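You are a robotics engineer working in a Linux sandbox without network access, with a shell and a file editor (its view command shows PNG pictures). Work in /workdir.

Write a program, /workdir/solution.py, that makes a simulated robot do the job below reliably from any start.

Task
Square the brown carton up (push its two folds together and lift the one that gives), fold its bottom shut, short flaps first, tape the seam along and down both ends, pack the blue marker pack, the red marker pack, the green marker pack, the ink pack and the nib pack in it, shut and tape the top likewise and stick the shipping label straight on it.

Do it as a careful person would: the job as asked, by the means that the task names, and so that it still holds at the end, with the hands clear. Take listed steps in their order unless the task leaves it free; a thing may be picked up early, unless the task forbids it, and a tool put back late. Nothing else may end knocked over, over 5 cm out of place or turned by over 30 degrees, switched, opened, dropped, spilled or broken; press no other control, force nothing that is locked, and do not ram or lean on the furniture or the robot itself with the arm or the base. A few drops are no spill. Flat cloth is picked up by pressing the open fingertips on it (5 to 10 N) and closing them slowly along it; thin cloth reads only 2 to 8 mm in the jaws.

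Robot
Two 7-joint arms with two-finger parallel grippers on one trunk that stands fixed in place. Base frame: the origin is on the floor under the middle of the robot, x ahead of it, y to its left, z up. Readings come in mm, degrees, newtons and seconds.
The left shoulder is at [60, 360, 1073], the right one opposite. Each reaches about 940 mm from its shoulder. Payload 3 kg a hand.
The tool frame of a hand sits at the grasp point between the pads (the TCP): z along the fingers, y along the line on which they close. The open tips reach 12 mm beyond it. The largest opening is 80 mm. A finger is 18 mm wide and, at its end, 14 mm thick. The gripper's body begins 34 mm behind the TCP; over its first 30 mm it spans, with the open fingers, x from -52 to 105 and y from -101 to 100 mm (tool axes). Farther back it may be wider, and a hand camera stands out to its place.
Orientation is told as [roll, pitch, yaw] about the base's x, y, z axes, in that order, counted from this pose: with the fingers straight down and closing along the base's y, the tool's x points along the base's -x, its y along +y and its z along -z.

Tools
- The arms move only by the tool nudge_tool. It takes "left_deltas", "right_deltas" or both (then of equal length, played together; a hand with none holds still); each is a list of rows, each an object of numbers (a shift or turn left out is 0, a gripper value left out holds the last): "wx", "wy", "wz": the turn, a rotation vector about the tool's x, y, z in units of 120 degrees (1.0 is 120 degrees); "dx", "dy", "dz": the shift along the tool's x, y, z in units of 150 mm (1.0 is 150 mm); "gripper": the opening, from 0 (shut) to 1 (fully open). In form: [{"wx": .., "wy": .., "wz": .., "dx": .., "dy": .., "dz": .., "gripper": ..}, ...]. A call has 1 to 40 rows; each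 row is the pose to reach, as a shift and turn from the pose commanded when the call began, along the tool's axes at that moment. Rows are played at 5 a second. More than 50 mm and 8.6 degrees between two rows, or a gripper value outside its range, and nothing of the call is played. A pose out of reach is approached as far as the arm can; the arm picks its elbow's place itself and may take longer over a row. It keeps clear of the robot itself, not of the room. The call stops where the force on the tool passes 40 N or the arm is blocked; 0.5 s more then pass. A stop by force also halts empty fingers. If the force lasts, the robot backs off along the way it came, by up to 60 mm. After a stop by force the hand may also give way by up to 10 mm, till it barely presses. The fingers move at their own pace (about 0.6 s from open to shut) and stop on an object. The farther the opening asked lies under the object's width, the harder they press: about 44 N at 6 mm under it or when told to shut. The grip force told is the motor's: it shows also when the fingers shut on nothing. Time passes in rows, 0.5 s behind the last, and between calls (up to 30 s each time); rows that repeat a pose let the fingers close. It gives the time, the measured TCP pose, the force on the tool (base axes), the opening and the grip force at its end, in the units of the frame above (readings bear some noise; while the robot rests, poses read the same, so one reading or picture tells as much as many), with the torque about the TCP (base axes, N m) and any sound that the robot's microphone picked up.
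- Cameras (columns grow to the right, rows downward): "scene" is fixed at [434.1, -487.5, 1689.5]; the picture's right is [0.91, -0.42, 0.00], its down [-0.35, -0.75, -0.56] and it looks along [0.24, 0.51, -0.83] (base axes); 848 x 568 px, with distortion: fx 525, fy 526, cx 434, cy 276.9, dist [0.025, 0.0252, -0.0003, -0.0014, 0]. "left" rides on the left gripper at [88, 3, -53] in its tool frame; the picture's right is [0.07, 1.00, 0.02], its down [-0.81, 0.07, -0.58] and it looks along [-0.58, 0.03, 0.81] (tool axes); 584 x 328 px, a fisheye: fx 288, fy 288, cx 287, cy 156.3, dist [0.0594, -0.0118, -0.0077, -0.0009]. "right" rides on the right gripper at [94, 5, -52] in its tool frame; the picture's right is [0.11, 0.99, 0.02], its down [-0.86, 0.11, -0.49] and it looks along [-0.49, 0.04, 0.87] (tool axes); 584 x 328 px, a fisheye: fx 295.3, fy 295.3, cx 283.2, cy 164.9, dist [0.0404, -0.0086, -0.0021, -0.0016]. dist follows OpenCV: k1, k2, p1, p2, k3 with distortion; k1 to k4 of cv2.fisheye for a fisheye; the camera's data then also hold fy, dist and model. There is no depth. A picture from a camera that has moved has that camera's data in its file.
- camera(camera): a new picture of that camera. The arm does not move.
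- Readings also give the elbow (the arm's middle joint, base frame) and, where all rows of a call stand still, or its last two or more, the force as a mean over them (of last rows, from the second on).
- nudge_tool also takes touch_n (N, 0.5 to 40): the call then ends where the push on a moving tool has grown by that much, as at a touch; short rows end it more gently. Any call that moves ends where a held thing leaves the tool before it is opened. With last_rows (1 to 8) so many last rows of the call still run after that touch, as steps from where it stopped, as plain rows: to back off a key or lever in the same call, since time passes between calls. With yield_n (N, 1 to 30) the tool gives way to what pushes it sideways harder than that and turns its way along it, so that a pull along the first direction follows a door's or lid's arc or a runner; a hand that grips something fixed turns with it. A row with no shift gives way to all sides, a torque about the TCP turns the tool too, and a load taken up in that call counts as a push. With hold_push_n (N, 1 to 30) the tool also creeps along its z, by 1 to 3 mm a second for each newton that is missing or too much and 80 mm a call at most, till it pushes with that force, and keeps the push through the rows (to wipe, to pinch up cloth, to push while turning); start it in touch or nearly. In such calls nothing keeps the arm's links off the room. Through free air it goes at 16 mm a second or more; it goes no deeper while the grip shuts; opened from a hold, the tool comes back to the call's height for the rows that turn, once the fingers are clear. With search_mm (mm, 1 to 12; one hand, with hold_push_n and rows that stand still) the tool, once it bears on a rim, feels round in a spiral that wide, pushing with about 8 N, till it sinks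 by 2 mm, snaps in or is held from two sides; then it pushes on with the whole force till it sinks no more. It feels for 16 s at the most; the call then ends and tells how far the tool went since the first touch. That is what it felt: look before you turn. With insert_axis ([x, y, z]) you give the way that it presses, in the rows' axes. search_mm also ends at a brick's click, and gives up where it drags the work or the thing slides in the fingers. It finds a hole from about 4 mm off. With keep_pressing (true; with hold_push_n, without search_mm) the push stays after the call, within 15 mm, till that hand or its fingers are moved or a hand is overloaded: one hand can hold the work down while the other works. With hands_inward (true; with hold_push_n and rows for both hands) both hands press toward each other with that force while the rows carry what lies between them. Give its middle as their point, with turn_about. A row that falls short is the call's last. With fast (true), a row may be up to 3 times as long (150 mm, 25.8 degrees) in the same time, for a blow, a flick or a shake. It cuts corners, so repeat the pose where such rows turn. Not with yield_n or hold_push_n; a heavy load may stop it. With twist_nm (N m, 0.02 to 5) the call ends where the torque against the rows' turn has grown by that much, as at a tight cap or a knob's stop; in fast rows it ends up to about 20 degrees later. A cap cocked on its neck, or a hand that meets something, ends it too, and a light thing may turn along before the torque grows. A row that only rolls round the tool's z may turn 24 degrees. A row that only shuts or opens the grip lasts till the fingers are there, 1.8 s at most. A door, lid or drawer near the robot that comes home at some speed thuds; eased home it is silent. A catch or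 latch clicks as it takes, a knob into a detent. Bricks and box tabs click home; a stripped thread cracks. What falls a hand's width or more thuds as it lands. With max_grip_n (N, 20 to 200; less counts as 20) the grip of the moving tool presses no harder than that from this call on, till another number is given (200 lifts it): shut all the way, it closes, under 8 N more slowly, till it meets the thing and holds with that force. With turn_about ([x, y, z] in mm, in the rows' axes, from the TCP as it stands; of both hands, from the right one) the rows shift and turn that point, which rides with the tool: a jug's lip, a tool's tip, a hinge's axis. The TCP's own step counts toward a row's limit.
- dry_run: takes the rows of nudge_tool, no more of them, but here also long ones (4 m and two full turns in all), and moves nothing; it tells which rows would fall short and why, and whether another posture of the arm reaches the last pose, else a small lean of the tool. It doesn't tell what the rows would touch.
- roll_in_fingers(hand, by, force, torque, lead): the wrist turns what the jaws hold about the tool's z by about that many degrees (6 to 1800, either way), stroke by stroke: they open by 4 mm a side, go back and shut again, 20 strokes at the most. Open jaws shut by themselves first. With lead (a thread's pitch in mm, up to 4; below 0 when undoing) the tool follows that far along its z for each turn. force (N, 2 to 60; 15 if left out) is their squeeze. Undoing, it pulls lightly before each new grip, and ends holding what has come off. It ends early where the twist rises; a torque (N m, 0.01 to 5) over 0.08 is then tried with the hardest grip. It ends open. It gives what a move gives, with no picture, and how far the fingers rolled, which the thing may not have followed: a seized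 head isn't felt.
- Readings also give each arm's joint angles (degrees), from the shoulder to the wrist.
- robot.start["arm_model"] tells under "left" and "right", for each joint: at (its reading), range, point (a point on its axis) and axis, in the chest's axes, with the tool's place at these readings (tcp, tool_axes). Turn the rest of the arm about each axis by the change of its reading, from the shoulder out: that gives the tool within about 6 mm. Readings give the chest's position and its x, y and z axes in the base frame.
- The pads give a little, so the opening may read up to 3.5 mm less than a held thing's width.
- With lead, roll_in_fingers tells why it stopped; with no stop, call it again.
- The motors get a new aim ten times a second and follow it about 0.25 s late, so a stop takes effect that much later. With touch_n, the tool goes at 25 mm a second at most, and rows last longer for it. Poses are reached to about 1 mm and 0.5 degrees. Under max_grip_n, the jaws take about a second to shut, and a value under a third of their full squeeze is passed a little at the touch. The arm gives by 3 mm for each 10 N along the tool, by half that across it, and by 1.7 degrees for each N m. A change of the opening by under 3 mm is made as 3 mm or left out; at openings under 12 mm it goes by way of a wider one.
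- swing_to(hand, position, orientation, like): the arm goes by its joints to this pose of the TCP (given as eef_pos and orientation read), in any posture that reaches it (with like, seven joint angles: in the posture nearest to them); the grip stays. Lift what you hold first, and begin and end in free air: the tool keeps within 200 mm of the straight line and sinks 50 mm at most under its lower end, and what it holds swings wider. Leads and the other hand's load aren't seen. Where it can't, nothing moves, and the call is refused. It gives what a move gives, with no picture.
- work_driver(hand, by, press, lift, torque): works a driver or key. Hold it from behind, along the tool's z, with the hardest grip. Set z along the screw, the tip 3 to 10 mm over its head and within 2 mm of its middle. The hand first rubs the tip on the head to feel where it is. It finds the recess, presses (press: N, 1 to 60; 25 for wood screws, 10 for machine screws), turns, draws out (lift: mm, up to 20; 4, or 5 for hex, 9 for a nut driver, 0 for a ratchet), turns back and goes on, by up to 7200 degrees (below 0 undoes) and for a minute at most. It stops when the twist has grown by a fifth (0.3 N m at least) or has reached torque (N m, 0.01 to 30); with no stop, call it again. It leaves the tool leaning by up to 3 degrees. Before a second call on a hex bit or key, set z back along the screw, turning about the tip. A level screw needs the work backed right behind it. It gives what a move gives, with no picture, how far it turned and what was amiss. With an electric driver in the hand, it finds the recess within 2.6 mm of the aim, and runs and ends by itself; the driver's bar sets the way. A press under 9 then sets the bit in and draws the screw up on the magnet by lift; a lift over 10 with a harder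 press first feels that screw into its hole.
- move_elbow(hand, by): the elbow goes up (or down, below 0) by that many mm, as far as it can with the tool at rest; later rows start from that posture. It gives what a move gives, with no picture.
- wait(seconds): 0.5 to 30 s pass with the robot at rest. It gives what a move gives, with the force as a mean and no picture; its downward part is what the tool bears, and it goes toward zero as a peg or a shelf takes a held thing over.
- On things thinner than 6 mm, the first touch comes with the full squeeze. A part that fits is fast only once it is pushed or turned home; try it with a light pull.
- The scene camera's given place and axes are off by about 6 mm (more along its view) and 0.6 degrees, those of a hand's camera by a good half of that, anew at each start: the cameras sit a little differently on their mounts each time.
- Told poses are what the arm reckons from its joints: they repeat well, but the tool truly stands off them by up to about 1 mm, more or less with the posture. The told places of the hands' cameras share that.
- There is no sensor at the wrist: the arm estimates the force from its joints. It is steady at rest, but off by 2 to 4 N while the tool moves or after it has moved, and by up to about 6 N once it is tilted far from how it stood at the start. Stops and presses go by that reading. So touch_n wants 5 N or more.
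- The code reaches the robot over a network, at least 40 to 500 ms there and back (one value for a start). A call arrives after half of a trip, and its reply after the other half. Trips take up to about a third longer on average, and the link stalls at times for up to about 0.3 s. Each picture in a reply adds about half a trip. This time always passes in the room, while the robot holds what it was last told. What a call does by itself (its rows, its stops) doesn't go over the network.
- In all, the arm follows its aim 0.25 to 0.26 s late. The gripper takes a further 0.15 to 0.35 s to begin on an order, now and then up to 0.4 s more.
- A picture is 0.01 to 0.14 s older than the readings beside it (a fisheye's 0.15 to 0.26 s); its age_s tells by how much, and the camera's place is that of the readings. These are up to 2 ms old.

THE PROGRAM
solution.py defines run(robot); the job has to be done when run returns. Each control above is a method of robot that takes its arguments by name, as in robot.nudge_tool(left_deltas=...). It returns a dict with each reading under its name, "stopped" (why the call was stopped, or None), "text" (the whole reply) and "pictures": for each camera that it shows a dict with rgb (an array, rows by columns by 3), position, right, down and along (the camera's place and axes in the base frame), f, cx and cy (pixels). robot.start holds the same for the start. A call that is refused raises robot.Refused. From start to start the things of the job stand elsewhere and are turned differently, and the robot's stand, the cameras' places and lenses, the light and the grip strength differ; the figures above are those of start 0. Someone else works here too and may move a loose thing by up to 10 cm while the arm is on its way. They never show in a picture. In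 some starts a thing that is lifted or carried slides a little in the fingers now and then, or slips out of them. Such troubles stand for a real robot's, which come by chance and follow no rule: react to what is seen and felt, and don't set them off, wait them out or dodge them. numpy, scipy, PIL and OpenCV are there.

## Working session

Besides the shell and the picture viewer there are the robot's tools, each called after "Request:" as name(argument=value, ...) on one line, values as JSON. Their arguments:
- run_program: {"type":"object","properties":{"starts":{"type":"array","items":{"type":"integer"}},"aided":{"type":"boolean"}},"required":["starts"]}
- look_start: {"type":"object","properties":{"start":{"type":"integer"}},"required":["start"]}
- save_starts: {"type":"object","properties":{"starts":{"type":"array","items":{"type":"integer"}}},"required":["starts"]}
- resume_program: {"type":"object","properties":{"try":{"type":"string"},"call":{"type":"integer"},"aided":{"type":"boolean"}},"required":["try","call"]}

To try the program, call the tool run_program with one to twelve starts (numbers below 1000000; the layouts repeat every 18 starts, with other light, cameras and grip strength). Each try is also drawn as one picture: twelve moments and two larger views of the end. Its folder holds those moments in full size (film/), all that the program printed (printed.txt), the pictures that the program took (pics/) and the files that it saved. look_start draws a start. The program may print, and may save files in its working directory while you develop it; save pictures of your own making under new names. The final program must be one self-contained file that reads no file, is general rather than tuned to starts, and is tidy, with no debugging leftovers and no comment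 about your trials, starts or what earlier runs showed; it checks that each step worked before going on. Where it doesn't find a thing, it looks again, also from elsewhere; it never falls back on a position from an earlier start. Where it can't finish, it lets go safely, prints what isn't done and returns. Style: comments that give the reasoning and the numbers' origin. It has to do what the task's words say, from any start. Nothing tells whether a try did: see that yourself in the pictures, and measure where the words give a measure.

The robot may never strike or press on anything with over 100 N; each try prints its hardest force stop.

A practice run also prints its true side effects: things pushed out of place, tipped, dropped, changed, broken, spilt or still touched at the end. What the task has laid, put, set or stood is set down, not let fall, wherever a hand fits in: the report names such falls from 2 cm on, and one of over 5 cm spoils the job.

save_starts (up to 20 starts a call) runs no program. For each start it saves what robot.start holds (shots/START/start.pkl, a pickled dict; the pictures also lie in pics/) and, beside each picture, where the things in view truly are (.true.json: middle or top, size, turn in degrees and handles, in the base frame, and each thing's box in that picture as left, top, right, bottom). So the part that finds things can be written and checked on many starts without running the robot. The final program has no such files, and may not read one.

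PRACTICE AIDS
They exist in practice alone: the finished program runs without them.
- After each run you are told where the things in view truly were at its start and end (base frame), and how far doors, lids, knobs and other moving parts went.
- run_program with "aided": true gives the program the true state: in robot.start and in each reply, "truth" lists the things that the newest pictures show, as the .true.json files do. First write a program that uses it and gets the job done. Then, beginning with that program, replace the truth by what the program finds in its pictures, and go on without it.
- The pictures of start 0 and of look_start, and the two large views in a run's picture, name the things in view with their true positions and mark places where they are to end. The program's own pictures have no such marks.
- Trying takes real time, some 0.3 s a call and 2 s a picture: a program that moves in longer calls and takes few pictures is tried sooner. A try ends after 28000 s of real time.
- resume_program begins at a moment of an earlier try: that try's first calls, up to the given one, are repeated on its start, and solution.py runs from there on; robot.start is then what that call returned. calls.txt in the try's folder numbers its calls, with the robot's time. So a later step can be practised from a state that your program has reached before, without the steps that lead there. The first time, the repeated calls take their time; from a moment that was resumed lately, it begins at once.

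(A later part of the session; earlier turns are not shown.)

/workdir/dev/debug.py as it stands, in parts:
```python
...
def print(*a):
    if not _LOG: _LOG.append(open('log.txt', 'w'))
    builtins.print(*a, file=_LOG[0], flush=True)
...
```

```bash
cd /workdir && cat dev/src/20_arms.py; cat dev/build.py; cat dev/x.py; cat dev/debug.py
```

```text
# ---------------------------------------------------------------------------------------- arms

SHOULDER = {hand: np.array([60, 360 * side, 1073]) for hand, side in SIDE.items()}
ELBOW_UP = [20, 30, 0, 100, 0, 60, -45]  # joint angles; the last is the middle of its range


class Arms:
    """Turns poses in the base frame into the rows of nudge_tool, and keeps the latest readings."""

    def __init__(self, robot):
        self.robot = robot
        self.reply = robot.start
        self.aim = {hand: self.pose(hand) for hand in SIDE}
        self.heard = []
        self.model, self.first = robot.start['arm_model'], dict(self.aim)

    def pose(self, hand):
        roll, pitch, heading = self.reply[hand + '_orientation']
        return at(*self.reply[hand + '_eef_pos']) @ rz(heading) @ ry(pitch) @ rx(roll) @ DOWN

    def gap(self, hand):
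        return self.reply[hand + '_finger_gap']

    def holds(self, hand):
        """The grip force shows on shut empty jaws too, but they read 0 mm, and even a label reads 0.3."""
        return self.reply[hand + '_grip_force'] > 8 and self.gap(hand) > 0.15

    def torque(self, hand):
        return np.array(self.reply[hand + '_torque'], float)

    def lag(self, hand):
        """How far the hand is held off its aim. The arm is a spring, so this tells of contact
        without the drift of the force reading."""
        return place(self.pose(hand)) - place(self.aim[hand])

    def move(self, ways, step=40, turn=8, settle=0, **options):
        """ways: for each hand a stop or a list of stops; a stop is a pose, or (pose, opening).
        Both hands pass their n-th stops together. step and turn are the most a row may take (the
        robot allows 50 and 8.6); settle repeats the last row so often, for the lagging arm to arrive."""
        ways = {hand: way if isinstance(way, list) else [way] for hand, way in ways.items()}
        rows, last = [], {hand: self.aim[hand] for hand in ways}
        for n in range(max(map(len, ways.values()))):
            stops = {hand: way[min(n, len(way) - 1)] for hand, way in ways.items()}
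            stops = {hand: s if isinstance(s, tuple) else (s, None) for hand, s in stops.items()}
            legs = [inv(last[hand]) @ pose for hand, (pose, _) in stops.items()]
            count = 1 + int(max(max(norm(place(leg)) / step, norm(turn_of(leg)) / turn) for leg in legs))
            rows += [{hand: (blend(last[hand], pose, (k + 1) / count), gap) for hand, (pose, gap) in stops.items()}
                     for k in range(count)]
            last = {hand: pose for hand, (pose, _) in stops.items()}
        rows += rows[-1:] * settle
        for first in range(0, len(rows), 40):  # the most rows that a call takes
            self._play(rows[first:first + 40], options)

    def _play(self, rows, options):
        deltas = {hand + '_deltas': [self._delta(hand, *row[hand]) for row in rows] for hand in rows[0]}
        self._note(self.robot.nudge_tool(**deltas, **options), {hand: pose for hand, (pose, _) in rows[-1].items()})

    def tool(self, hand, joints):
        """The hand's pose at these joint angles."""
        model, pose = self.model[hand], at()
        for point, axis, change in zip(model['point'], model['axis'], np.subtract(joints, model['at'])):
            point = np.add(point, self.reply['chest position'])
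            pose = pose @ at(*point) @ turned(np.multiply(axis, change)) @ at(*-point)
        return pose @ self.first[hand]

    def posture(self, hand, pose):
        """Joint angles for this pose, with the elbow up and all joints well off their stops."""
        low, high = np.transpose(self.model[hand]['range'])

        def faults(joints):  # the miss weighs most; the eighth power only counts close to a stop
            miss = inv(pose) @ self.tool(hand, joints)
            return np.r_[place(miss), 4 * turn_of(miss), (joints - ELBOW_UP) * (1, 1, 2, 0.5, 1, 1, 0.3) / 100,
                         2 * ((2 * joints - low - high) / (high - low)) ** 8]

        seeds = [ELBOW_UP[:4] + [twist, 60, roll] for twist, roll in ((0, -150), (0, 60), (80, -45), (-80, -45))]
        postures = [least_squares(faults, seed, ftol=1e-3, max_nfev=40) for seed in seeds]
        return min(postures, key=lambda found: found.cost).x

    def swing(self, hand, pose, joints):
        """Goes by the joints, which a straight move may leave twisted. Tells whether there was a way."""
        angles = Rotation.from_matrix((pose @ DOWN)[:3, :3]).as_euler('xyz', degrees=True)
        try:
            reply = self.robot.swing_to(hand=hand, position=place(pose).tolist(), orientation=angles.tolist(),
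                                        like=joints.tolist())
        except self.robot.Refused:
            return False
        self._note(reply, {hand: pose})
        return True

    def _note(self, reply, goals):
        self.reply, text = reply, reply['text']
        self.heard += re.findall(r'\b(rip|snap)\b', text)  # tape coming off the roll, and being cut
        why = reply['stopped'] or ('out of reach' if 'out of reach' in text else None)
        for hand, pose in goals.items():
            self.aim[hand] = self.pose(hand) if why else pose
        if why:
            raise Setback(f'the arm stopped ({why})')

    def _delta(self, hand, pose, gap):
        leg = inv(self.aim[hand]) @ pose
        delta = dict(zip(('dx', 'dy', 'dz', 'wx', 'wy', 'wz'), np.r_[place(leg) / 150, turn_of(leg) / 120].tolist()))
        if gap is not None:
            delta['gripper'] = float(np.clip(gap / 80, 0, 1))
        return delta

    def grip(self, hand, gap, **options):
        self.move({hand: (self.aim[hand], gap)}, settle=3, **options)
        return self.gap(hand)

    def held_off(self, hand, direction):
        return -self.lag(hand) @ direction

    def press(self, hand, direction, depth, most):
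        """Goes on, by at most `most`, until something holds the hand `depth` off its aim. Arm and card
        together give about 1 mm for each 2 N."""
        gone = 0
        while (missing := depth - self.held_off(hand, direction)) > 0.7:
            if gone > most:
                raise Setback('found nothing to press on')
            self.move({hand: at(*direction * missing) @ self.aim[hand]}, step=1.4, settle=2)
            gone += missing


def spare_reach(hand, pose):
    """How much farther the arm could stretch. By the arm model the wrist lies 207 mm behind the
    TCP and 88 mm to one side, and gets no farther than 719 mm from the shoulder."""
    x, y, z = apply(inv(pose), SHOULDER[hand])
    return 719 - np.hypot(np.hypot(x, y) - 88, z + 207)


def spare_twist(hand, pose):
    """How much nearer the hand could come to pointing level and straight away from its shoulder:
    the fifth joint stops 16 degrees short of that."""
    outward = (apply(pose, (0, 0, -207)) - SHOULDER[hand])[:2]
    return np.degrees(np.arccos(pose[:2, 2] @ outward / norm(outward))) - 16


def drawn_in(hand, pose):
    """A pose in free air, moved level toward the shoulder as far as the arm needs."""
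    while spare_reach(hand, pose) < 15:
        pose = at(*(SHOULDER[hand] - place(pose))[:2] / 200) @ pose
    return pose


def hand_points(pose, gap):
    """Points on the fingers, the palm, the box beside it, the camera and the flange, by the hand's sizes."""
    fingers = [block((-9, 0, 9), (s * gap / 2, s * (gap / 2 + thick)), (z,))
               for s in (1, -1) for z, thick in ((12, 14), (-7, 17), (-22, 26))]
    return apply(pose, np.vstack(fingers + [
        block((-20, 20), range(-100, 101, 20), (-34, -95)), block((-52,), (-16, 16), (-44,)),
        block((75, 110), (-12, 12), (-48, -82)), block((-45, 0, 45), (-45, 0, 45), (-110, -160))]))


def wrist_points(hand, pose):
    """Points under the wrist, which lies toward the shoulder and bulges 130 mm to the side."""
    inward = bearing(apply(inv(pose), SHOULDER[hand]))
    return apply(pose @ rz(inward), block((50, 90, 130, 170), range(-130, 131, 26), (-165,)))


def clearance(points, obstacles):
    """The least distance of the points from the obstacles (pose, corners of a block); below 0 inside."""
    least = np.inf
    for pose, corners in obstacles:
        local = apply(inv(pose), points)
        out = np.maximum(corners.min(0) - local, local - corners.max(0))
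        least = min(least, (norm(np.maximum(out, 0), axis=1) + np.minimum(out.max(1), 0)).min())
    return least


def surface(corners):
    """Points at most 20 mm apart on the edges of a block."""
    low, high = corners.min(0), corners.max(0)
    points = block(*(np.linspace(a, b, 2 + int((b - a) / 20)) for a, b in zip(low, high)))
    return points[((points == low) | (points == high)).sum(1) > 1]
#!/usr/bin/env python3
"""build.py final | build.py [last=N] [from=RUN:STEP] [x=extra.py]"""
import sys, glob, pickle, base64, py_compile
o = dict(a.split('=') for a in sys.argv[1:] if '=' in a)
src = ''.join(open(f).read() for f in sorted(glob.glob('/workdir/dev/src/*.py')))
open('/workdir/dev/sol.py', 'w').write(src)
if 'final' not in sys.argv:
    res = None
    if 'from' in o:
        r, i = o['from'].split(':'); r, _, sn = r.partition('.'); d = glob.glob(f'/workdir/runs/{int(r):03d}_start{sn or chr(42)}')[0]
        n, st = pickle.load(open(f'{d}/state{i}.pkl', 'rb'))
        if 'model' not in st['arms']:
            import numpy as np
            s0 = pickle.load(open('/workdir/shots/6/start.pkl', 'rb')); st['arms']['model'] = s0['arm_model']; st['arms']['first'] = {}
            for h in ('left', 'right'):
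                T = np.diag([-1., 1, -1, 1]); T[:3, 3] = s0[h + '_eef_pos']; st['arms']['first'][h] = T
        res = (n, int(o.get('as', i)), base64.b64encode(pickle.dumps(st)).decode())
        print('resume', d.split('/')[-1], 'call', n)
    src += open('/workdir/dev/debug.py').read() + f"\nRESUME = {res!r}\nLAST = {o.get('last', 99)}\nSTOP = {o.get('stop', 0)}\n"
    if 'x' in o: src += open('/workdir/dev/' + o['x']).read()
open('/workdir/solution.py', 'w').write(src)
py_compile.compile('/workdir/solution.py', doraise=True)

def extra(job):
    SPY.step = 'laying the label'
    arms = job.arms; arms.reply = SPY.start; arms.aim = {h: arms.pose(h) for h in SIDE}
    arms.press('right', DOWNWARD, 2.5, 20)
    arms.grip('right', 6)
    goal = job.label_place()
    for along, up, lean, gap in ((-37, 21, 25, 10), (-29, 19, 0, 16), (-29, 19, 0, 40), (-29, 19, 0, 52), (-29, 19, 0, 58), (-36, 19, 0, 80)):
        arms.move({'right': (goal @ at(along, 0, up) @ ry(-lean) @ rz(90) @ DOWN, gap)}, step=3, turn=5, settle=4)
    job.press_label()


# ======================= DEV HARNESS (not in the final program) =======================
import builtins, pickle, base64, sys, time, traceback
np.set_printoptions(precision=1, suppress=True, linewidth=200)
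_LOG = []
def print(*a):
    if not _LOG: _LOG.append(open('log.txt', 'w'))
    builtins.print(*a, file=_LOG[0], flush=True)
def _I(a): return str([int(round(float(v))) for v in a]).replace(' ', '')
def _F(a): return str([round(float(v), 1) for v in a]).replace(' ', '')
class Spy:
    def __init__(s, robot, n):
        s.r, s.n, s.start, s.Refused, s.truth, s.fresh = robot, n, robot.start, robot.Refused, {}, []
        s.trace = open('trace.txt', 'w'); s.shots = open('shots.pkl', 'wb'); s.job = None; s.step = s.heard = ''
        s.note(robot.start)
    def note(s, rep):
        tr = rep.get('truth')
        if tr:
            if isinstance(tr, dict): tr = tr.get('things', tr)
            if isinstance(tr, dict): tr = [x for v in tr.values() for x in (v['things'] if isinstance(v, dict) else v)]
            s.fresh = tr
            for x in tr: s.truth[x['name']] = x
    def carton(s):
        T = {x['name']: x for x in s.fresh}; o = ''
        c = T.get('brown carton')
        if c: o += f" c={_I(c['centre'])},{c['yaw']:.0f},{c['tilt']}"
        for n, x in sorted(T.items()):
            if 'now' in x and abs(x['now']) > 1.5 and not ('back wall' in n and 'brown carton left wall' in T):
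                o += ' ' + ''.join(w[0] for w in n.split()[2:4]) + f"={x['now']:.0f}"
        return o
    def packs(s):
        o = ''; c = [x for x in s.fresh if x['name'] == 'brown carton inside']
        B = s.job.box
        for x in s.fresh:
            if x['name'].endswith(' pack'):
                p = apply(inv(B), x['centre'])
                if abs(p[0]) < 120 and abs(p[1]) < 90: o += f" {x['name'][0]}{_I(np.r_[p, wrap(x['yaw'] - yaw(B), 180), x.get('tilt', 0), x['foot_top_z'][1] - s.job.table])}"
        return o
    def label(s):
        return ''.join(f" lab{_I(np.r_[apply(inv(s.job.box), x['centre']), wrap(x['yaw'] + 90 - yaw(s.job.box), 180), x.get('tilt', 0), np.array(x['foot_top_z']) - s.job.table])}" for x in s.fresh if x['name'] == 'shipping label')
    def __getattr__(s, name):
        def call(**kw):
            f = sys._getframe(1); where = []
            while f:
                if isinstance(f.f_locals.get('self'), Job): where.append(f'{f.f_code.co_name}:{f.f_lineno}')
                f = f.f_back
            s.n += 1
            try: rep = getattr(s.r, name)(**kw); s.note(rep)
            except s.Refused as e:
                print('  REFUSED', s.n, name, where[:3], str(e)[:60]); s.n -= 1; raise
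            line = f"{s.n} {'<'.join(where[:2])}"
            if name == 'camera':
                p = dict(rep['pictures'][kw['camera']]); p['png'] = cv2.imencode('.png', p.pop('rgb'))[1]
                pickle.dump(dict(n=s.n, step=s.step, where=where, hand=kw['camera'], pic=p, truth=s.fresh, gap=s.job.arms.gap(kw['camera']) if kw['camera'] in SIDE else 0), s.shots); s.shots.flush()
                line += ' cam ' + kw['camera']
            elif name == 'dry_run':
                line += ' dry ' + rep['text'][:200].replace('\n', '|')
            else:
                for h in SIDE:
                    F = rep[h + '_wrist_force']
                    if h + '_deltas' in kw:
                        d = kw[h + '_deltas'][-1]
                        aim = apply(s.job.arms.aim[h], np.array([d['dx'], d['dy'], d['dz']]) * 150)
                        line += f" {h[0].upper()}{_I(aim - (0, 0, getattr(s.job, 'table', 0)))} e{_F(rep[h + '_eef_pos'] - aim)} F{_I(F)} g{rep[h + '_finger_gap']:.1f} T{_F(rep[h + '_torque'])} q{_I(rep[h + '_joint angles'])}"
                    elif name == 'swing_to' and kw['hand'] == h:
                        line += f" {h[0].upper()}{_I(np.array(kw['position']) - (0, 0, s.job.table))} swing e{_F(np.array(rep[h + '_eef_pos']) - kw['position'])} F{_I(F)} t{rep['t'] - s.job.arms.reply['t']:.1f} q{_I(rep[h + '_joint angles'])}"
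                        if abs(np.array(rep[h + '_joint angles']) - kw['like']).max() > 40: print('  unlike', s.n, where[1], _I(rep[h + '_joint angles']), _I(kw['like']))
                    elif norm(F) > 7: line += f" {h[0]}F{_I(F)}"
                line += s.carton() if 'tap' not in s.step else s.carton()[:30]
                g = [x for x in s.fresh if x['name'] == 'red tape gun']
                if g and 18 < rep['right_finger_gap'] < 32 and 'tap' in s.step:
                    ro, pi, he = rep['right_orientation']; G = inv(at(*rep['right_eef_pos']) @ rz(he) @ ry(pi) @ rx(ro) @ DOWN @ inv(GUN_GRIP))
                    line += ' G' + _I(apply(G, g[0]['centre']) - (0, 0, 29)) + _I(apply(G, g[0]['handles'][0]) - (-94, -17, 29))
                if 'packing' in s.step: line += s.packs()
                if 'label' in s.step: line += s.label()
                s.heard += ''.join(w[0] for l in rep['text'].split('\n') if l.startswith('heard') for w in l.split()[1:]) + ('|' if 'heard' in rep['text'] else '')
                extra = [l for l in rep['text'].split('\n') if not l.startswith(('left_', 'right_', 'chest', 't:', 'left joints allow', 'right joints allow', 'hardest press', 'stops so far'))]
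                odd = [l for l in extra if not l.startswith('heard')]
                if odd: print('  NOTE', s.n, where[:2], odd[0][:150])
                if extra or rep['stopped']: line += f" !! {rep['stopped'] or ''} " + '|'.join(extra)[:260]
            builtins.print(line, file=s.trace, flush=True)
            return rep
        return call
def run(robot):
    global SPY
    n, first, state = RESUME if RESUME else (0, 0, None)
    SPY = Spy(robot, n)
    if state:
        job = Job.__new__(Job); d = pickle.loads(base64.b64decode(state))
        job.longs = job.shorts = (0, 0); job.__dict__.update(d['job']); job.arms = Arms.__new__(Arms); job.eyes = Eyes.__new__(Eyes)
        job.arms.__dict__.update(d['arms'], robot=SPY); job.eyes.__dict__.update(d['eyes'], robot=SPY, arms=job.arms)
    else:
        job = Job(SPY)
    SPY.job = job; t0 = time.time()
    strip = lambda o: {k: v for k, v in o.__dict__.items() if k not in ('robot', 'arms', 'eyes', 'steps')}
    def save(i):
        a = strip(job.arms); a['reply'] = {k: v for k, v in a['reply'].items() if k not in ('pictures', 'truth')}
        pickle.dump((SPY.n, dict(job=strip(job), arms=a, eyes=strip(job.eyes))), open(f'state{i}.pkl', 'wb'))
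    job.gun_home = (job.gun_home or [None])[0] if isinstance(job.gun_home, list) else job.gun_home; job.__dict__.setdefault('gun_slip', 0.0); job.arms.__dict__.setdefault('heard', [])
    def wrap_step(i, name, step):
        tries = []
        def go():
            if not tries: save(i)
            tries.append(1); SPY.step = name; print('==', i, name, f'call={SPY.n} t={job.arms.reply["t"]:.0f} real={time.time() - t0:.0f}' + SPY.carton())
            try: step()
            except (Setback, SPY.Refused) as e:
                print('SETBACK', i, SPY.n, str(e)[:200])
                if STOP: raise SystemError
                raise
            finally:
                if SPY.heard: print('  heard', SPY.heard); SPY.heard = ''
            save(i + 1)
        return name, go
    todo = [wrap_step(i, *x) for i, x in enumerate(job.steps())][first:LAST]
    job.steps = lambda: todo
    try:
        job.work()
        print(f'== end call={SPY.n} t={job.arms.reply["t"]:.0f} real={time.time() - t0:.0f}' + SPY.label() + SPY.carton())
        if 'extra' in globals(): extra(job)
    except Exception as e:
        print('FAILED', SPY.n, repr(e), '' if isinstance(e, (Setback, SystemError)) else traceback.format_exc()[-900:])
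_fit = fit
def fit(*a):
    global MATCH
    r = _fit(*a); MATCH = round(float(r[1]), 2); return r
_locate = Job.locate
def _truth_pose(name, near):
    key = {'flat carton': 'brown carton', 'tape gun': 'red tape gun', 'label': 'shipping label'}.get(name, name)
    if 'marker' in name: c = [x for x in SPY.fresh if x['name'] == 'marker pack']
    else: c = [SPY.truth[key]] if key in SPY.truth else []
    if not c: return None
    x = min(c, key=lambda x: norm(np.array(x['centre']) - place(near)))
    T = at(*x['centre'][:2], x['foot_top_z'][0]) @ rz(x['yaw'] + (90 if name in ('flat carton', 'label') else 0))
    return T @ at(0, -75) if name == 'flat carton' else T
def _loc(self, views, name, *a, **k):
    P = _locate(self, views, name, *a, **k); T = _truth_pose(name, P)
    print(f'  {name}:', _I(np.r_[place(P)[:2], yaw(P)]), f'm{MATCH}', sys._getframe(1).f_code.co_name, '' if T is None else 'err ' + _F(np.r_[place(P) - place(T), wrap(yaw(P) - yaw(T), 180)]))
    return P
Job.locate = _loc

def _truth_box(job):
    T = {x['name']: x for x in SPY.fresh}; c = T.get('brown carton')
    if not c: return ''
    e = -apply(inv(job.box), c['centre']); e[1] -= np.sign(e[1]) * HALF_W; e[2] += job.hinge - 52
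    return 'err ' + _F(np.r_[e, wrap(yaw(job.box) - c['yaw'], 180)])
_find = Job.find_box
def _fb(self, *a, **k):
    old = self.box; r = _find(self, *a, **k)
    print('  box:', _I(np.r_[place(self.box)[:2], yaw(self.box)]), 'moved', _I(np.r_[place(inv(old) @ self.box)[:2], yaw(inv(old) @ self.box)]), _I(self.longs), f'm{MATCH}', _truth_box(self), SPY.carton().split(' ', 2)[-1].replace('=90', ''), SPY.packs())
    return r
Job.find_box = _fb
```

```bash
cd /workdir && cat dev/src/10_geometry.py; ls -d tries/*11[234]* 2>/dev/null || ls | head -30
```

```text
"""Squares a flat carton up, shuts and tapes its bottom, packs it, shuts, tapes and labels its top.

Lengths are in mm, angles in degrees, forces in N. A pose is a 4 x 4 matrix, so that
`box @ at(0, 0, 50) @ DOWN` reads: 50 mm over the box's foot, fingers straight down.

Only shapes and colours are known beforehand. Where each thing is, is found by fitting its outline
to pictures from the hands' cameras; the table's height is seen first and then felt.
"""
import contextlib
import itertools
import re

import cv2
import numpy as np
from scipy.optimize import least_squares, minimize
from scipy.spatial.transform import Rotation


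# ------------------------------------------------------------------------------------ geometry

def at(x=0.0, y=0.0, z=0.0):
    pose = np.eye(4)
    pose[:3, 3] = x, y, z
    return pose


def turned(vector):
    pose = np.eye(4)
    pose[:3, :3] = cv2.Rodrigues(np.radians(np.array(vector, float)))[0]
    return pose


def rx(angle):
    return turned((angle, 0, 0))


def ry(angle):
    return turned((0, angle, 0))


def rz(angle):
    return turned((0, 0, angle))


def sin(angle):
    return np.sin(np.radians(angle))


def cos(angle):
    return np.cos(np.radians(angle))


def wrap(angle, period=360):
    return (angle + period / 2) % period - period / 2


def bearing(vector):
    return np.degrees(np.arctan2(vector[1], vector[0]))


def place(pose):
    return pose[:3, 3]


def yaw(pose):
    return bearing(pose[:, 0])


def turn_of(pose):
    return Rotation.from_matrix(pose[:3, :3]).as_rotvec(degrees=True)


def apply(pose, points):
    return np.asarray(points, float) @ pose[:3, :3].T + pose[:3, 3]


def placed(pose, parts):
    return [apply(pose, part) for part in parts]


def slid(pose, x, y, heading):
    """The pose shifted over the table and turned on the spot."""
    return at(x, y) @ at(*place(pose)) @ rz(heading) @ at(*-place(pose)) @ pose


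def blend(a, b, share):
    """The pose that lies this share of the straight way, and of the shortest turn, from a to b."""
    return at(*(place(b) - place(a)) * share) @ a @ turned(turn_of(inv(a) @ b) * share)


def block(xs, ys, zs):
    """All combinations of the given coordinates: with two of each, the corners of a block."""
    return np.array(list(itertools.product(xs, ys, zs)), float)


def drum(x, y, radius, zs):
    return np.array([(x + radius * cos(angle), y + radius * sin(angle), z) for z in zs for angle in range(0, 360, 15)])


inv, norm = np.linalg.inv, np.linalg.norm
DOWN = ry(180)  # fingers down, closing along y, the hand's camera toward -x
DOWNWARD = np.array([0.0, 0.0, -1.0])
SIDE = {'left': 1, 'right': -1}
OTHER = {'left': 'right', 'right': 'left'}


class Setback(Exception):
    """A step did not go as planned."""
__pycache__
dev
pics
runs
shots
solution.py
start0
tmp
```

```bash
cd /workdir/runs/112_start213 && ls . film | head -40 && cat printed.txt && grep -n camera calls.txt | sed -n 25,80p | cut -c1-80 | tr '\n' ';' ; ls pics | grep png | tail -50 | tr '\n' ' '
```

```text
.:
calls.txt
film
film.png
pics
printed.txt
solution.py

film:
00_0s.png
01_43s.png
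02_83s.png
03_128s.png
04_188s.png
05_268s.png
06_416s.png
07_578s.png
08_754s.png
09_882s.png
10_1033s.png
11_1151s.png
taping the bottom: the arm stopped (stopped in row 25 (right hand): the held thing left the tool; the commanded pose is now the measured one)
taping the bottom: the arm stopped (stopped in row 5 (right hand): the held thing left the tool; the commanded pose is now the measured one)
taping the bottom: there is no room to take the tape gun up
taping the bottom: there is no room to take the tape gun up
taping the bottom: there is no room to take the tape gun up
taping the bottom: there is no room to take the tape gun up
not done: taping the bottom, tipping the carton, standing the carton on its bottom, folding the long top flaps out, packing the blue marker pack, packing the red marker pack, packing the green marker pack, packing the ink pack, packing the nib pack, folding the short top flaps, folding the long top flaps, turning the top seam to the robot, taping the top, sliding the tape gun to where it lay, laying the label on, pressing the label down, taking the hands away
127:127 250.7 s camera;131:131 254.3 s camera;132:132 254.4 s camera;145:145 281.6 s camera;146:146 281.8 s camera;151:151 287.7 s camera;155:155 292.7 s camera;220:220 428.8 s camera;221:221 429.0 s camera;226:226 435.1 s camera;230:230 440.1 s camera;234:234 446.6 s camera;237:237 450.9 s camera;240:240 456.6 s camera;243:243 460.8 s camera;255:255 487.3 s camera;258:258 491.6 s camera;272:272 519.7 s camera;273:273 519.9 s camera;278:278 526.0 s camera;281:281 530.2 s camera;293:293 555.8 s camera;296:296 560.0 s camera;299:299 565.8 s camera;302:302 570.0 s camera;314:314 595.6 s camera;317:317 599.8 s camera;320:320 605.5 s camera;323:323 609.7 s camera;335:335 634.9 s camera;338:338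 639.1 s camera;350:350 663.7 s camera;353:353 667.9 s camera;361:361 681.3 s camera;362:362 681.5 s camera;367:367 688.1 s camera;370:370 692.4 s camera;382:382 716.6 s camera;385:385 720.9 s camera;397:397 745.0 s camera;400:400 749.3 s camera;412:412 773.6 s camera;415:415 777.8 s camera;418:418 783.6 s camera;421:421 787.8 s camera;433:433 812.2 s camera;436:436 816.5 s camera;444:444 828.2 s camera;445:445 828.4 s camera;450:450 834.5 s camera;453:453 838.7 s camera;465:465 863.3 s camera;468:468 867.5 s camera;471:471 873.2 s camera;474:474 877.5 s camera;486:486 902.1 s camera;396_right.png 399_right.png 408_left.png 409_right.png 414_right.png 417_right.png 430_right.png 433_right.png 445_right.png 448_right.png 461_right.png 464_right.png 467_right.png 470_right.png 483_right.png 486_right.png 494_left.png 495_right.png 500_right.png 504_right.png 516_right.png 519_right.png 522_right.png 525_right.png 538_right.png 541_right.png 554_right.png 557_right.png 560_right.png 563_right.png 575_right.png 578_right.png 582_right.png 585_right.png 593_left.png 594_right.png 599_right.png 602_right.png 615_right.png 618_right.png 621_right.png 624_right.png 636_right.png 639_right.png 652_right.png 655_right.png 667_right.png 670_right.png 673_right.png 676_right.png 
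```

```bash
cd /workdir/runs/112_start213 && ls pics | grep png | sed -n 30,52p | tr '\n' ' '; python3 - <<'E'
import cv2, glob, numpy as np
fs = sorted(glob.glob('pics/*.png'))
sel = [f for f in fs if 215 <= int(f.split('/')[1][:3]) <= 330][:12]
print(sel)
ims = [cv2.putText(cv2.imread(f), f[5:], (5, 20), 0, .6, (0,255,255), 2) for f in sel]
while len(ims) % 3: ims.append(ims[0]*0)
cv2.imwrite('/workdir/tmp/m.png', np.vstack([np.hstack(ims[i:i+3]) for i in range(0, len(ims), 3)]))
E
sed -n 205,275p calls.txt | cut -c1-110
```

```text
161_right.png 175_left.png 176_right.png 182_right.png 186_right.png 258_left.png 259_right.png 264_right.png 269_right.png 273_right.png 276_right.png 279_right.png 282_right.png 295_right.png 299_right.png 314_left.png 315_right.png 320_right.png 323_right.png 336_right.png 339_right.png 342_right.png 345_right.png ['pics/258_left.png', 'pics/259_right.png', 'pics/264_right.png', 'pics/269_right.png', 'pics/273_right.png', 'pics/276_right.png', 'pics/279_right.png', 'pics/282_right.png', 'pics/295_right.png', 'pics/299_right.png', 'pics/314_left.png', 'pics/315_right.png']
205 397.8 s nudge_tool
206 400.4 s nudge_tool
207 401.8 s nudge_tool
208 403.2 s nudge_tool
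209 406.2 s swing_to
210 407.8 s nudge_tool
211 413.7 s nudge_tool
212 415.5 s nudge_tool
213 416.9 s nudge_tool
214 417.7 s nudge_tool
215 420.9 s swing_to
216 422.7 s nudge_tool
217 424.1 s swing_to
218 426.4 s swing_to
219 428.7 s nudge_tool
220 428.8 s camera
221 429.0 s camera
222 430.9 s swing_to
223 431.9 s nudge_tool
224 433.4 s swing_to
225 435.0 s nudge_tool
226 435.1 s camera
227 436.0 s nudge_tool
228 438.4 s swing_to
229 440.0 s nudge_tool
230 440.1 s camera
231 442.3 s nudge_tool
232 444.9 s swing_to
233 446.5 s nudge_tool
234 446.6 s camera
235 449.2 s swing_to
236 450.8 s nudge_tool
237 450.9 s camera
238 454.9 s swing_to
239 456.5 s nudge_tool
240 456.6 s camera
241 459.1 s swing_to
242 460.7 s nudge_tool
243 460.8 s camera
244 465.8 s swing_to
245 468.4 s nudge_tool
246 470.9 s nudge_tool
247 472.8 s nudge_tool
248 476.8 s nudge_tool
249 478.6 s nudge_tool
250 479.9 s nudge_tool
251 481.0 s nudge_tool
252 482.8 s nudge_tool
253 485.2 s swing_to
254 487.2 s nudge_tool
255 487.3 s camera
256 489.9 s swing_to
257 491.5 s nudge_tool
258 491.6 s camera
259 496.5 s swing_to
260 498.5 s nudge_tool
261 501.1 s nudge_tool
262 502.9 s nudge_tool
263 504.3 s nudge_tool
264 506.1 s nudge_tool
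265 507.5 s nudge_tool
266 509.3 s nudge_tool
267 511.2 s swing_to
268 513.0 s nudge_tool
269 514.9 s swing_to
270 517.3 s swing_to
271 519.6 s nudge_tool
272 519.7 s camera
273 519.9 s camera
274 521.9 s swing_to
275 522.9 s nudge_tool
```

View /workdir/tmp/m.png

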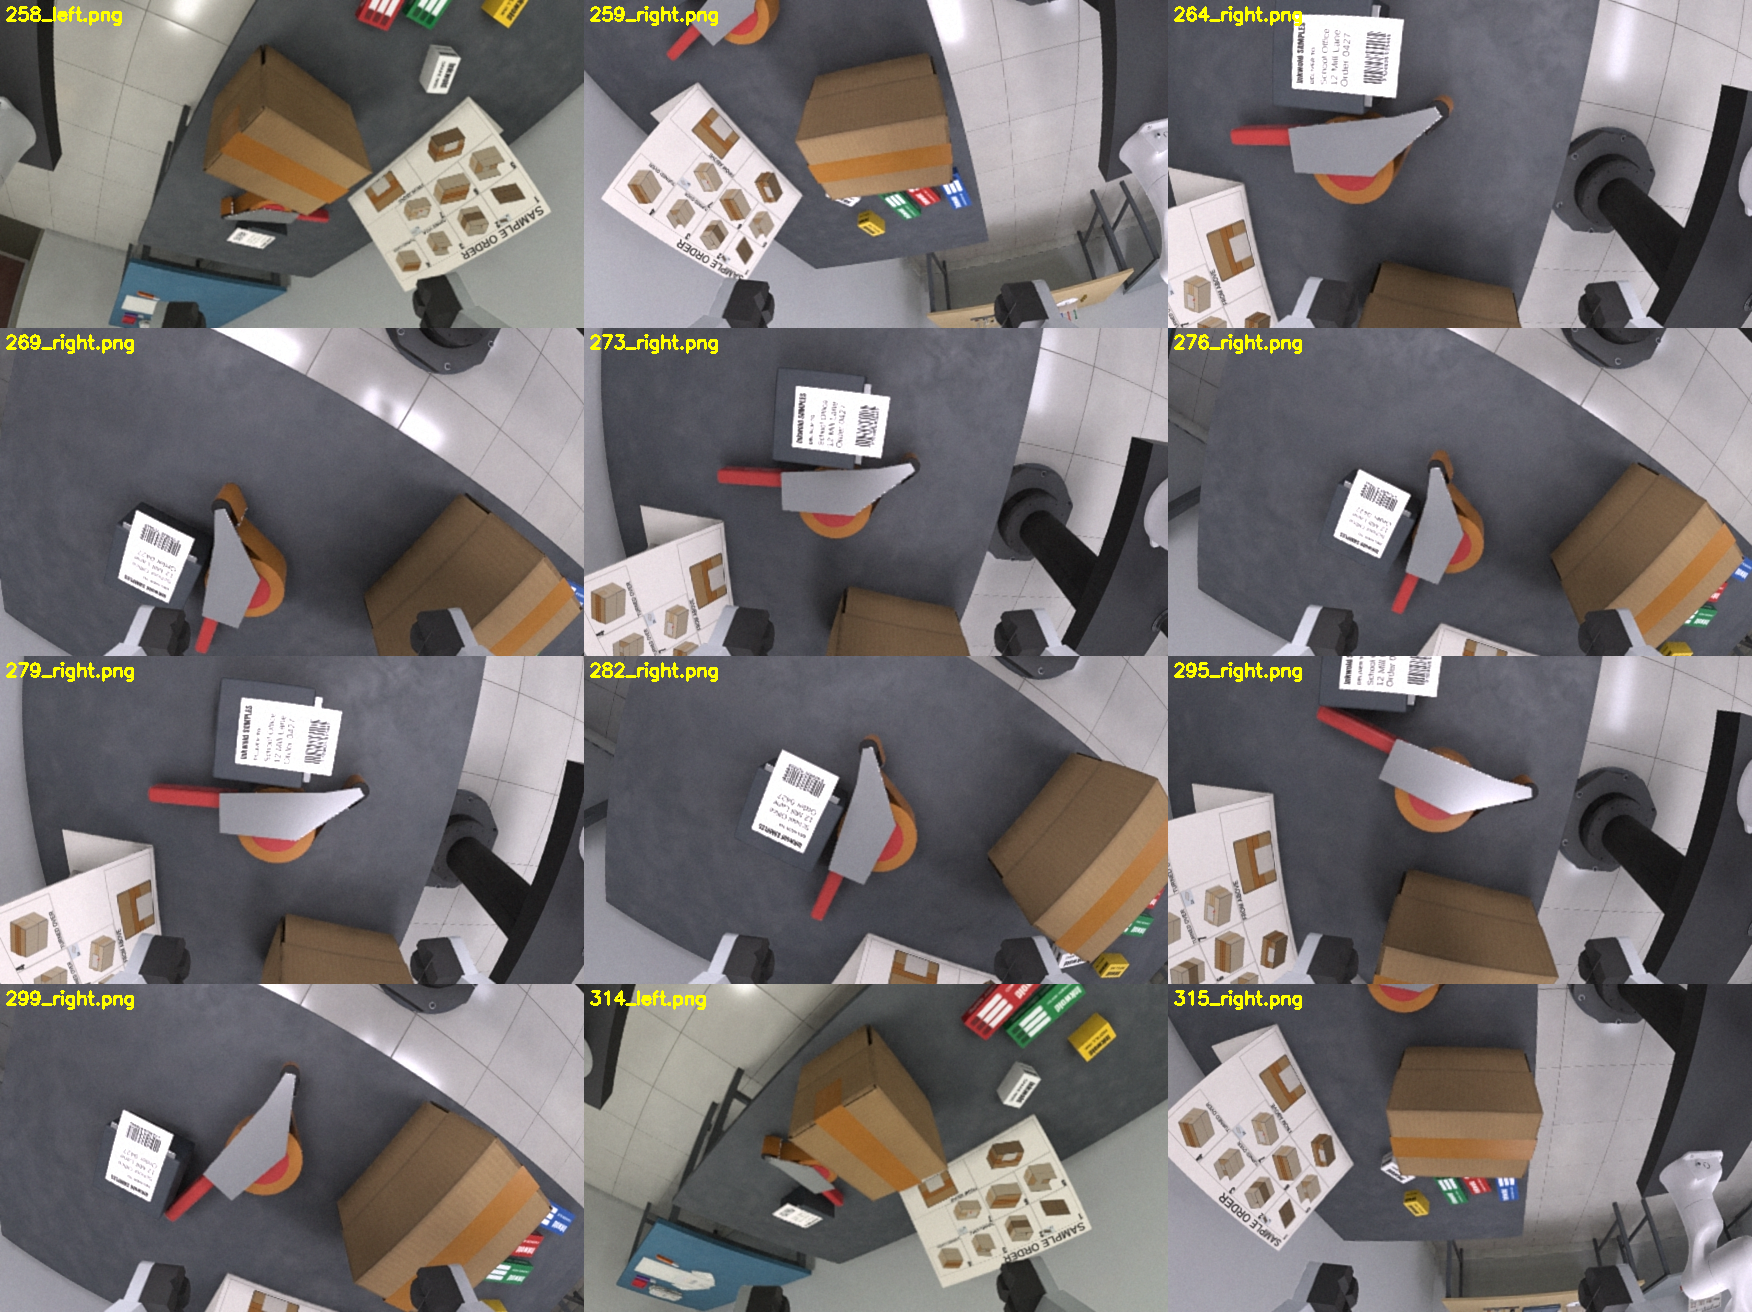

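```bash
cd /workdir/runs && grep -h "flat carton:.*square_up" 09*/log.txt 10*/log.txt 113*/log.txt 2>/dev/null | sed 's/.*err //' | tr '\n' ' '; echo; for d in 113_start*; do echo $d; grep -n "square_up" $d/trace.txt | grep -v "cam \|swing\|travel\|look\|make_room" | head -12 | sed 's/ q\[[^]]*\]//g; s/ T\[[^]]*\]//g' | cut -c1-170; done | head -45
```

```text
[0.4,-0.6,1.9,0.4] [-0.5,-0.7,1.9,0.1] [-0.7,-1.4,1.9,-0.1] [-0.9,-1.3,1.9,-0.1] [-1.2,-0.5,1.3,-0.3] [-0.2,-9.1,1.3,-6.9] [0.4,-1.0,1.3,0.4] [0.9,0.4,0.9,0.3] [1.0,0.3,0.9,0.2] [-0.8,0.5,-0.1,-0.0] [0.3,0.1,-0.1,0.3] [-0.5,0.4,-0.1,0.3] [-0.3,0.3,-0.1,0.4] [-0.3,0.5,-0.1,0.1] [0.8,0.7,0.3,0.1] [-0.6,1.0,0.3,-0.2] [-1.8,0.1,0.5,0.0] [-18.1,-0.2,0.5,0.1] [-0.1,-0.0,0.3,0.2] [-35.7,9.1,0.3,0.5] [-0.2,0.1,1.4,-0.4] [-0.6,0.1,0.8,-0.2] [-0.2,0.4,0.8,-0.5] [0.2,-0.6,0.8,0.3] [-1.1,-0.7,1.2,-0.5] [-1.3,-0.5,1.2,-0.6] [0.9,-0.5,0.8,0.1] [0.3,-0.6,0.8,-0.6] [-0.9,-0.8,1.8,0.1] [-93.8,8.2,1.8,-6.8] [-0.4,0.2,1.6,-0.3] [-0.3,-7.2,1.6,-5.0] [-0.6,0.6,0.2,0.2] [-0.7,1.3,0.2,0.0] [-0.5,-0.7,1.5,0.2] [-70.7,0.2,1.5,0.1] [-1.5,-2.4,1.3,-0.3] [-16.7,6.7,1.3,-8.7] [1.0,-0.7,2.7,-0.5] [1.1,-0.3,2.7,0.0] [-1.1,-2.2,0.5,-0.4] [-0.5,-1.2,0.5,-0.1] [-0.3,-1.9,0.5,0.0] [-1.3,0.8,1.4,-0.0] [-0.9,1.0,1.4,0.6] [0.7,-0.7,1.7,-0.3] [0.7,-0.5,1.7,0.1] [-0.1,-1.5,-0.5,-0.5] [-0.1,-0.7,-0.5,-0.1] [0.5,-0.5,-0.5,-0.2] [-0.2,0.3,-0.3,-0.4] [-0.8,0.2,-0.3,-0.6] [0.1,-0.2,1.3,0.1] [-0.3,-0.7,1.3,-0.4] [0.2,-0.2,1.3,0.2] [0.4,0.3,1.3,0.4] [-1.0,-0.0,1.1,-0.3] [0.2,-8.9,1.1,-6.7] 
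113_start210
50:50 square_up:1065<attempt:827 L[651,276,44] e[0.2,-0.3,0.6] F[-1,0,1] g0.0 R[652,-82,53] e[-0.1,-0.0,-0.0] F[0,-1,1] g79.9 c=[651,148,746],-90,0 lw=2 rw=2
51:51 square_up:1066<attempt:827 L[651,276,14] e[-0.3,0.1,0.4] F[0,0,1] g0.0 R[652,-82,23] e[-0.0,0.2,-0.0] F[1,-2,1] g79.9 c=[651,148,746],-90,0 lw=2 rw=2
52:52 square_up:1070<attempt:827 L[651,276,12] e[0.1,0.2,0.3] F[0,0,1] g0.0 c=[651,148,746],-90,0 lw=2 rw=2
53:53 square_up:1070<attempt:827 L[651,276,9] e[0.1,0.2,3.0] F[-3,0,8] g0.0 c=[651,148,746],-90,0 lw=2 rw=2
54:54 square_up:1072<attempt:827 L[651,276,13] e[0.1,0.1,-0.5] F[0,0,1] g0.0 c=[651,148,746],-90,0 lw=2 rw=2
55:55 square_up:1070<attempt:827 R[652,-82,20] e[-0.0,0.2,-0.5] F[0,-2,0] g79.9 c=[651,148,746],-90,0 lw=2 rw=2
56:56 square_up:1070<attempt:827 R[652,-82,16] e[0.1,0.3,0.3] F[0,-2,1] g79.9 c=[651,148,749],-90,2 lw=2 rw=2
57:57 square_up:1070<attempt:827 R[652,-82,14] e[0.4,0.2,2.3] F[-2,-2,4] g79.9 c=[651,148,750],-90,2 lw=2 rw=2
58:58 square_up:1070<attempt:827 R[652,-82,13] e[0.6,0.2,2.8] F[-3,-2,7] g79.9 c=[651,148,750],-90,2 lw=2 rw=2
59:59 square_up:1072<attempt:827 R[652,-82,22] e[0.5,-0.0,-0.7] F[0,-1,0] g79.9 c=[651,149,746],-90,0 lw=2 rw=2
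60:60 square_up:1081<attempt:827 L[651,255,14] e[0.6,12.0,-0.5] F[0,22,1] g0.0 R[652,-61,23] e[2.7,-12.2,-1.0] F[-1,-24,1] g80.2 c=[652,147,747],-89,0 lw=2 rw=2
61:61 square_up:1084<attempt:827 L[651,246,14] e[0.4,3.6,-0.7] F[0,8,0] g0.0 R[652,-67,92] e[0.9,-4.8,0.2] F[0,-9,4] g79.9 c=[651,129,747],-89,0 lw=30 rw=30
113_start211
64:64 square_up:1065<attempt:827 L[633,255,44] e[-0.1,0.4,-0.1] F[-1,-1,1] g0.0 R[650,-102,53] e[-0.1,0.5,0.6] F[1,1,1] g79.9 c=[638,127,733],-87,0 lw=2
65:65 square_up:1066<attempt:827 L[633,255,14] e[0.3,-0.3,-0.0] F[0,-1,3] g0.0 R[650,-102,23] e[-0.4,-0.3,0.3] F[0,3,1] g79.9 c=[638,127,733],-87,0 lw=2
66:66 square_up:1070<attempt:827 L[633,255,11] e[0.5,-0.3,1.8] F[-2,-1,7] g0.0 c=[638,127,733],-87,0 lw=2
67:67 square_up:1070<attempt:827 L[633,255,10] e[0.5,-0.3,3.0] F[-3,-1,10] g0.0 c=[638,127,733],-87,0 lw=2
68:68 square_up:1072<attempt:827 L[633,255,14] e[0.2,-0.2,-0.5] F[0,-1,3] g0.0 c=[638,127,733],-87,0 lw=2
69:69 square_up:1070<attempt:827 R[650,-102,20] e[0.1,-0.5,0.3] F[1,3,1] g79.9 c=[638,127,734],-87,1 lw=2
70:70 square_up:1070<attempt:827 R[650,-102,18] e[0.0,-0.3,0.7] F[0,2,4] g79.9 c=[638,127,737],-87,2 lw=2
71:71 square_up:1070<attempt:827 R[650,-102,15] e[0.0,-0.3,2.7] F[-1,1,8] g79.9 c=[638,127,737],-87,2 lw=2
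72:72 square_up:1072<attempt:827 R[650,-102,24] e[-0.2,-0.3,-0.4] F[0,1,1] g79.9 c=[638,127,733],-87,0 lw=2
73:73 square_up:1081<attempt:827 L[634,234,14] e[0.6,12.1,0.4] F[-2,23,3] g0.0 R[649,-81,23] e[2.5,-12.1,-0.7] F[0,-22,5] g79.9 c=[639,127,733],-87,0 lw=2
74:74 square_up:1084<attempt:827 L[634,225,14] e[0.4,4.8,-0.1] F[-1,9,1] g0.0 R[649,-87,93] e[0.9,-4.0,0.4] F[1,-7,3] g79.9 c=[639,109,733],-87,0 lw=30
75:75 square_up:1085<attempt:827 L[639,124,16] e[1.1,6.5,-1.3] F[0,12,-3] g0.0 R[649,-76,157] e[3.0,-2.6,10.5] F[-1,-6,20] g79.9 c=[646,5,737],-87,2 lw=87
113_start213
50:50 square_up:1065<attempt:827 L[625,116,44] e[0.4,-0.1,-0.1] F[0,1,2] g0.0 R[616,-241,53] e[0.5,-0.2,0.2] F[0,0,0] g79.9 c=[622,-12,736],-91,0 lw=2
51:51 square_up:1066<attempt:827 L[625,116,14] e[-0.3,0.1,-0.4] F[0,2,1] g0.0 R[616,-241,23] e[-0.2,-0.2,0.1] F[0,0,1] g79.9 c=[622,-12,736],-91,0 lw=2
52:52 square_up:1070<attempt:827 L[625,116,11] e[-0.3,0.3,2.4] F[-2,3,5] g0.0 c=[622,-12,736],-91,0 lw=2
53:53 square_up:1072<attempt:827 L[625,116,15] e[-0.1,0.2,-0.5] F[0,1,0] g0.0 c=[622,-12,736],-91,0 lw=2
54:54 square_up:1070<attempt:827 R[616,-241,20] e[-0.3,-0.4,-0.2] F[0,-1,2] g79.9 c=[622,-12,738],-91,1 lw=2
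55:55 square_up:1070<attempt:827 R[616,-241,17] e[-0.0,-0.6,1.4] F[-2,-1,6] g79.9 c=[622,-12,740],-91,2 lw=2
56:56 square_up:1070<attempt:827 R[616,-241,15] e[0.2,-0.6,2.8] F[-3,-1,8] g79.9 c=[622,-12,740],-91,2 lw=2
57:57 square_up:1072<attempt:827 R[616,-241,24] e[-0.4,-0.5,0.5] F[0,0,0] g79.9 c=[622,-11,736],-91,0 lw=2
58:58 square_up:1081<attempt:827 L[625,96,14] e[2.2,12.5,-1.2] F[0,23,1] g0.0 R[616,-220,23] e[1.0,-11.9,-0.4] F[-2,-23,0] g80.1 c=[624,-12,736],-91,0 lw=2
59:59 square_up:1084<attempt:827 L[625,87,14] e[0.8,4.2,-1.2] F[0,10,2] g0.0 R[616,-226,93] e[0.1,-4.0,0.6] F[0,-8,2] g79.9 c=[622,-30,736],-91,0 lw=30
60:60 square_up:1085<attempt:827 L[622,-15,16] e[1.7,6.2,-1.5] F[1,15,-5] g0.0 R[616,-215,157] e[2.2,-3.5,10.4] F[-2,-9,19] g79.9 c=[621,-133,741],-91,2 lw=87
61:61 square_up:1087<attempt:827 L[625,115,186] e[-0.1,0.3,0.3] F[0,2,1] g0.0 rF[1,-4,17] c=[621,-133,736],-91,0 lw=85
113_start216
78:78 square_up:1065<attempt:827 L[672,288,44] e[0.4,-0.1,-0.0] F[-2,0,-1] g0.0 R[711,-68,53] e[0.6,0.7,0.8] F[0,0,2] g80.0 c=[686,160,743],-84,0 lw=2
79:79 square_up:1066<attempt:827 L[672,288,14] e[-0.1,-0.4,-0.4] F[-1,-1,-2] g0.0 R[711,-68,23] e[0.6,0.7,-0.3] F[-1,-1,2] g80.0 c=[686,160,743],-84,0 lw=2
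80:80 square_up:1070<attempt:827 L[672,288,11] e[-0.0,-0.5,1.0] F[-3,-1,2] g0.0 c=[686,160,743],-84,0 lw=2
81:81 square_up:1070<attempt:827 L[672,288,9] e[-0.0,-0.6,3.0] F[-5,-1,6] g0.0 c=[686,160,743],-84,0 lw=2
82:82 square_up:1072<attempt:827 L[672,288,13] e[-0.2,-0.6,-0.5] F[-2,-1,-1] g0.0 c=[686,160,743],-84,0 lw=2
```

```bash
cd /workdir/dev && cat ed.py && diff -q src/50_job.py src_111/50_job.py; grep -n "def drag\|SHUT" src/50_job.py; cmp ../solution.py final_run111.py && echo "solution.py = tested final"
```

```text
def sub(f, a, b):
    import glob
    f = glob.glob(f'/workdir/dev/src/{f}*')[0] if isinstance(f, int) else '/workdir/dev/' + f
    s = open(f).read(); assert s.count(a) == 1, (f, a, s.count(a)); open(f, 'w').write(s.replace(a, b))
Files src/50_job.py and src_111/50_job.py differ
solution.py = tested final
```

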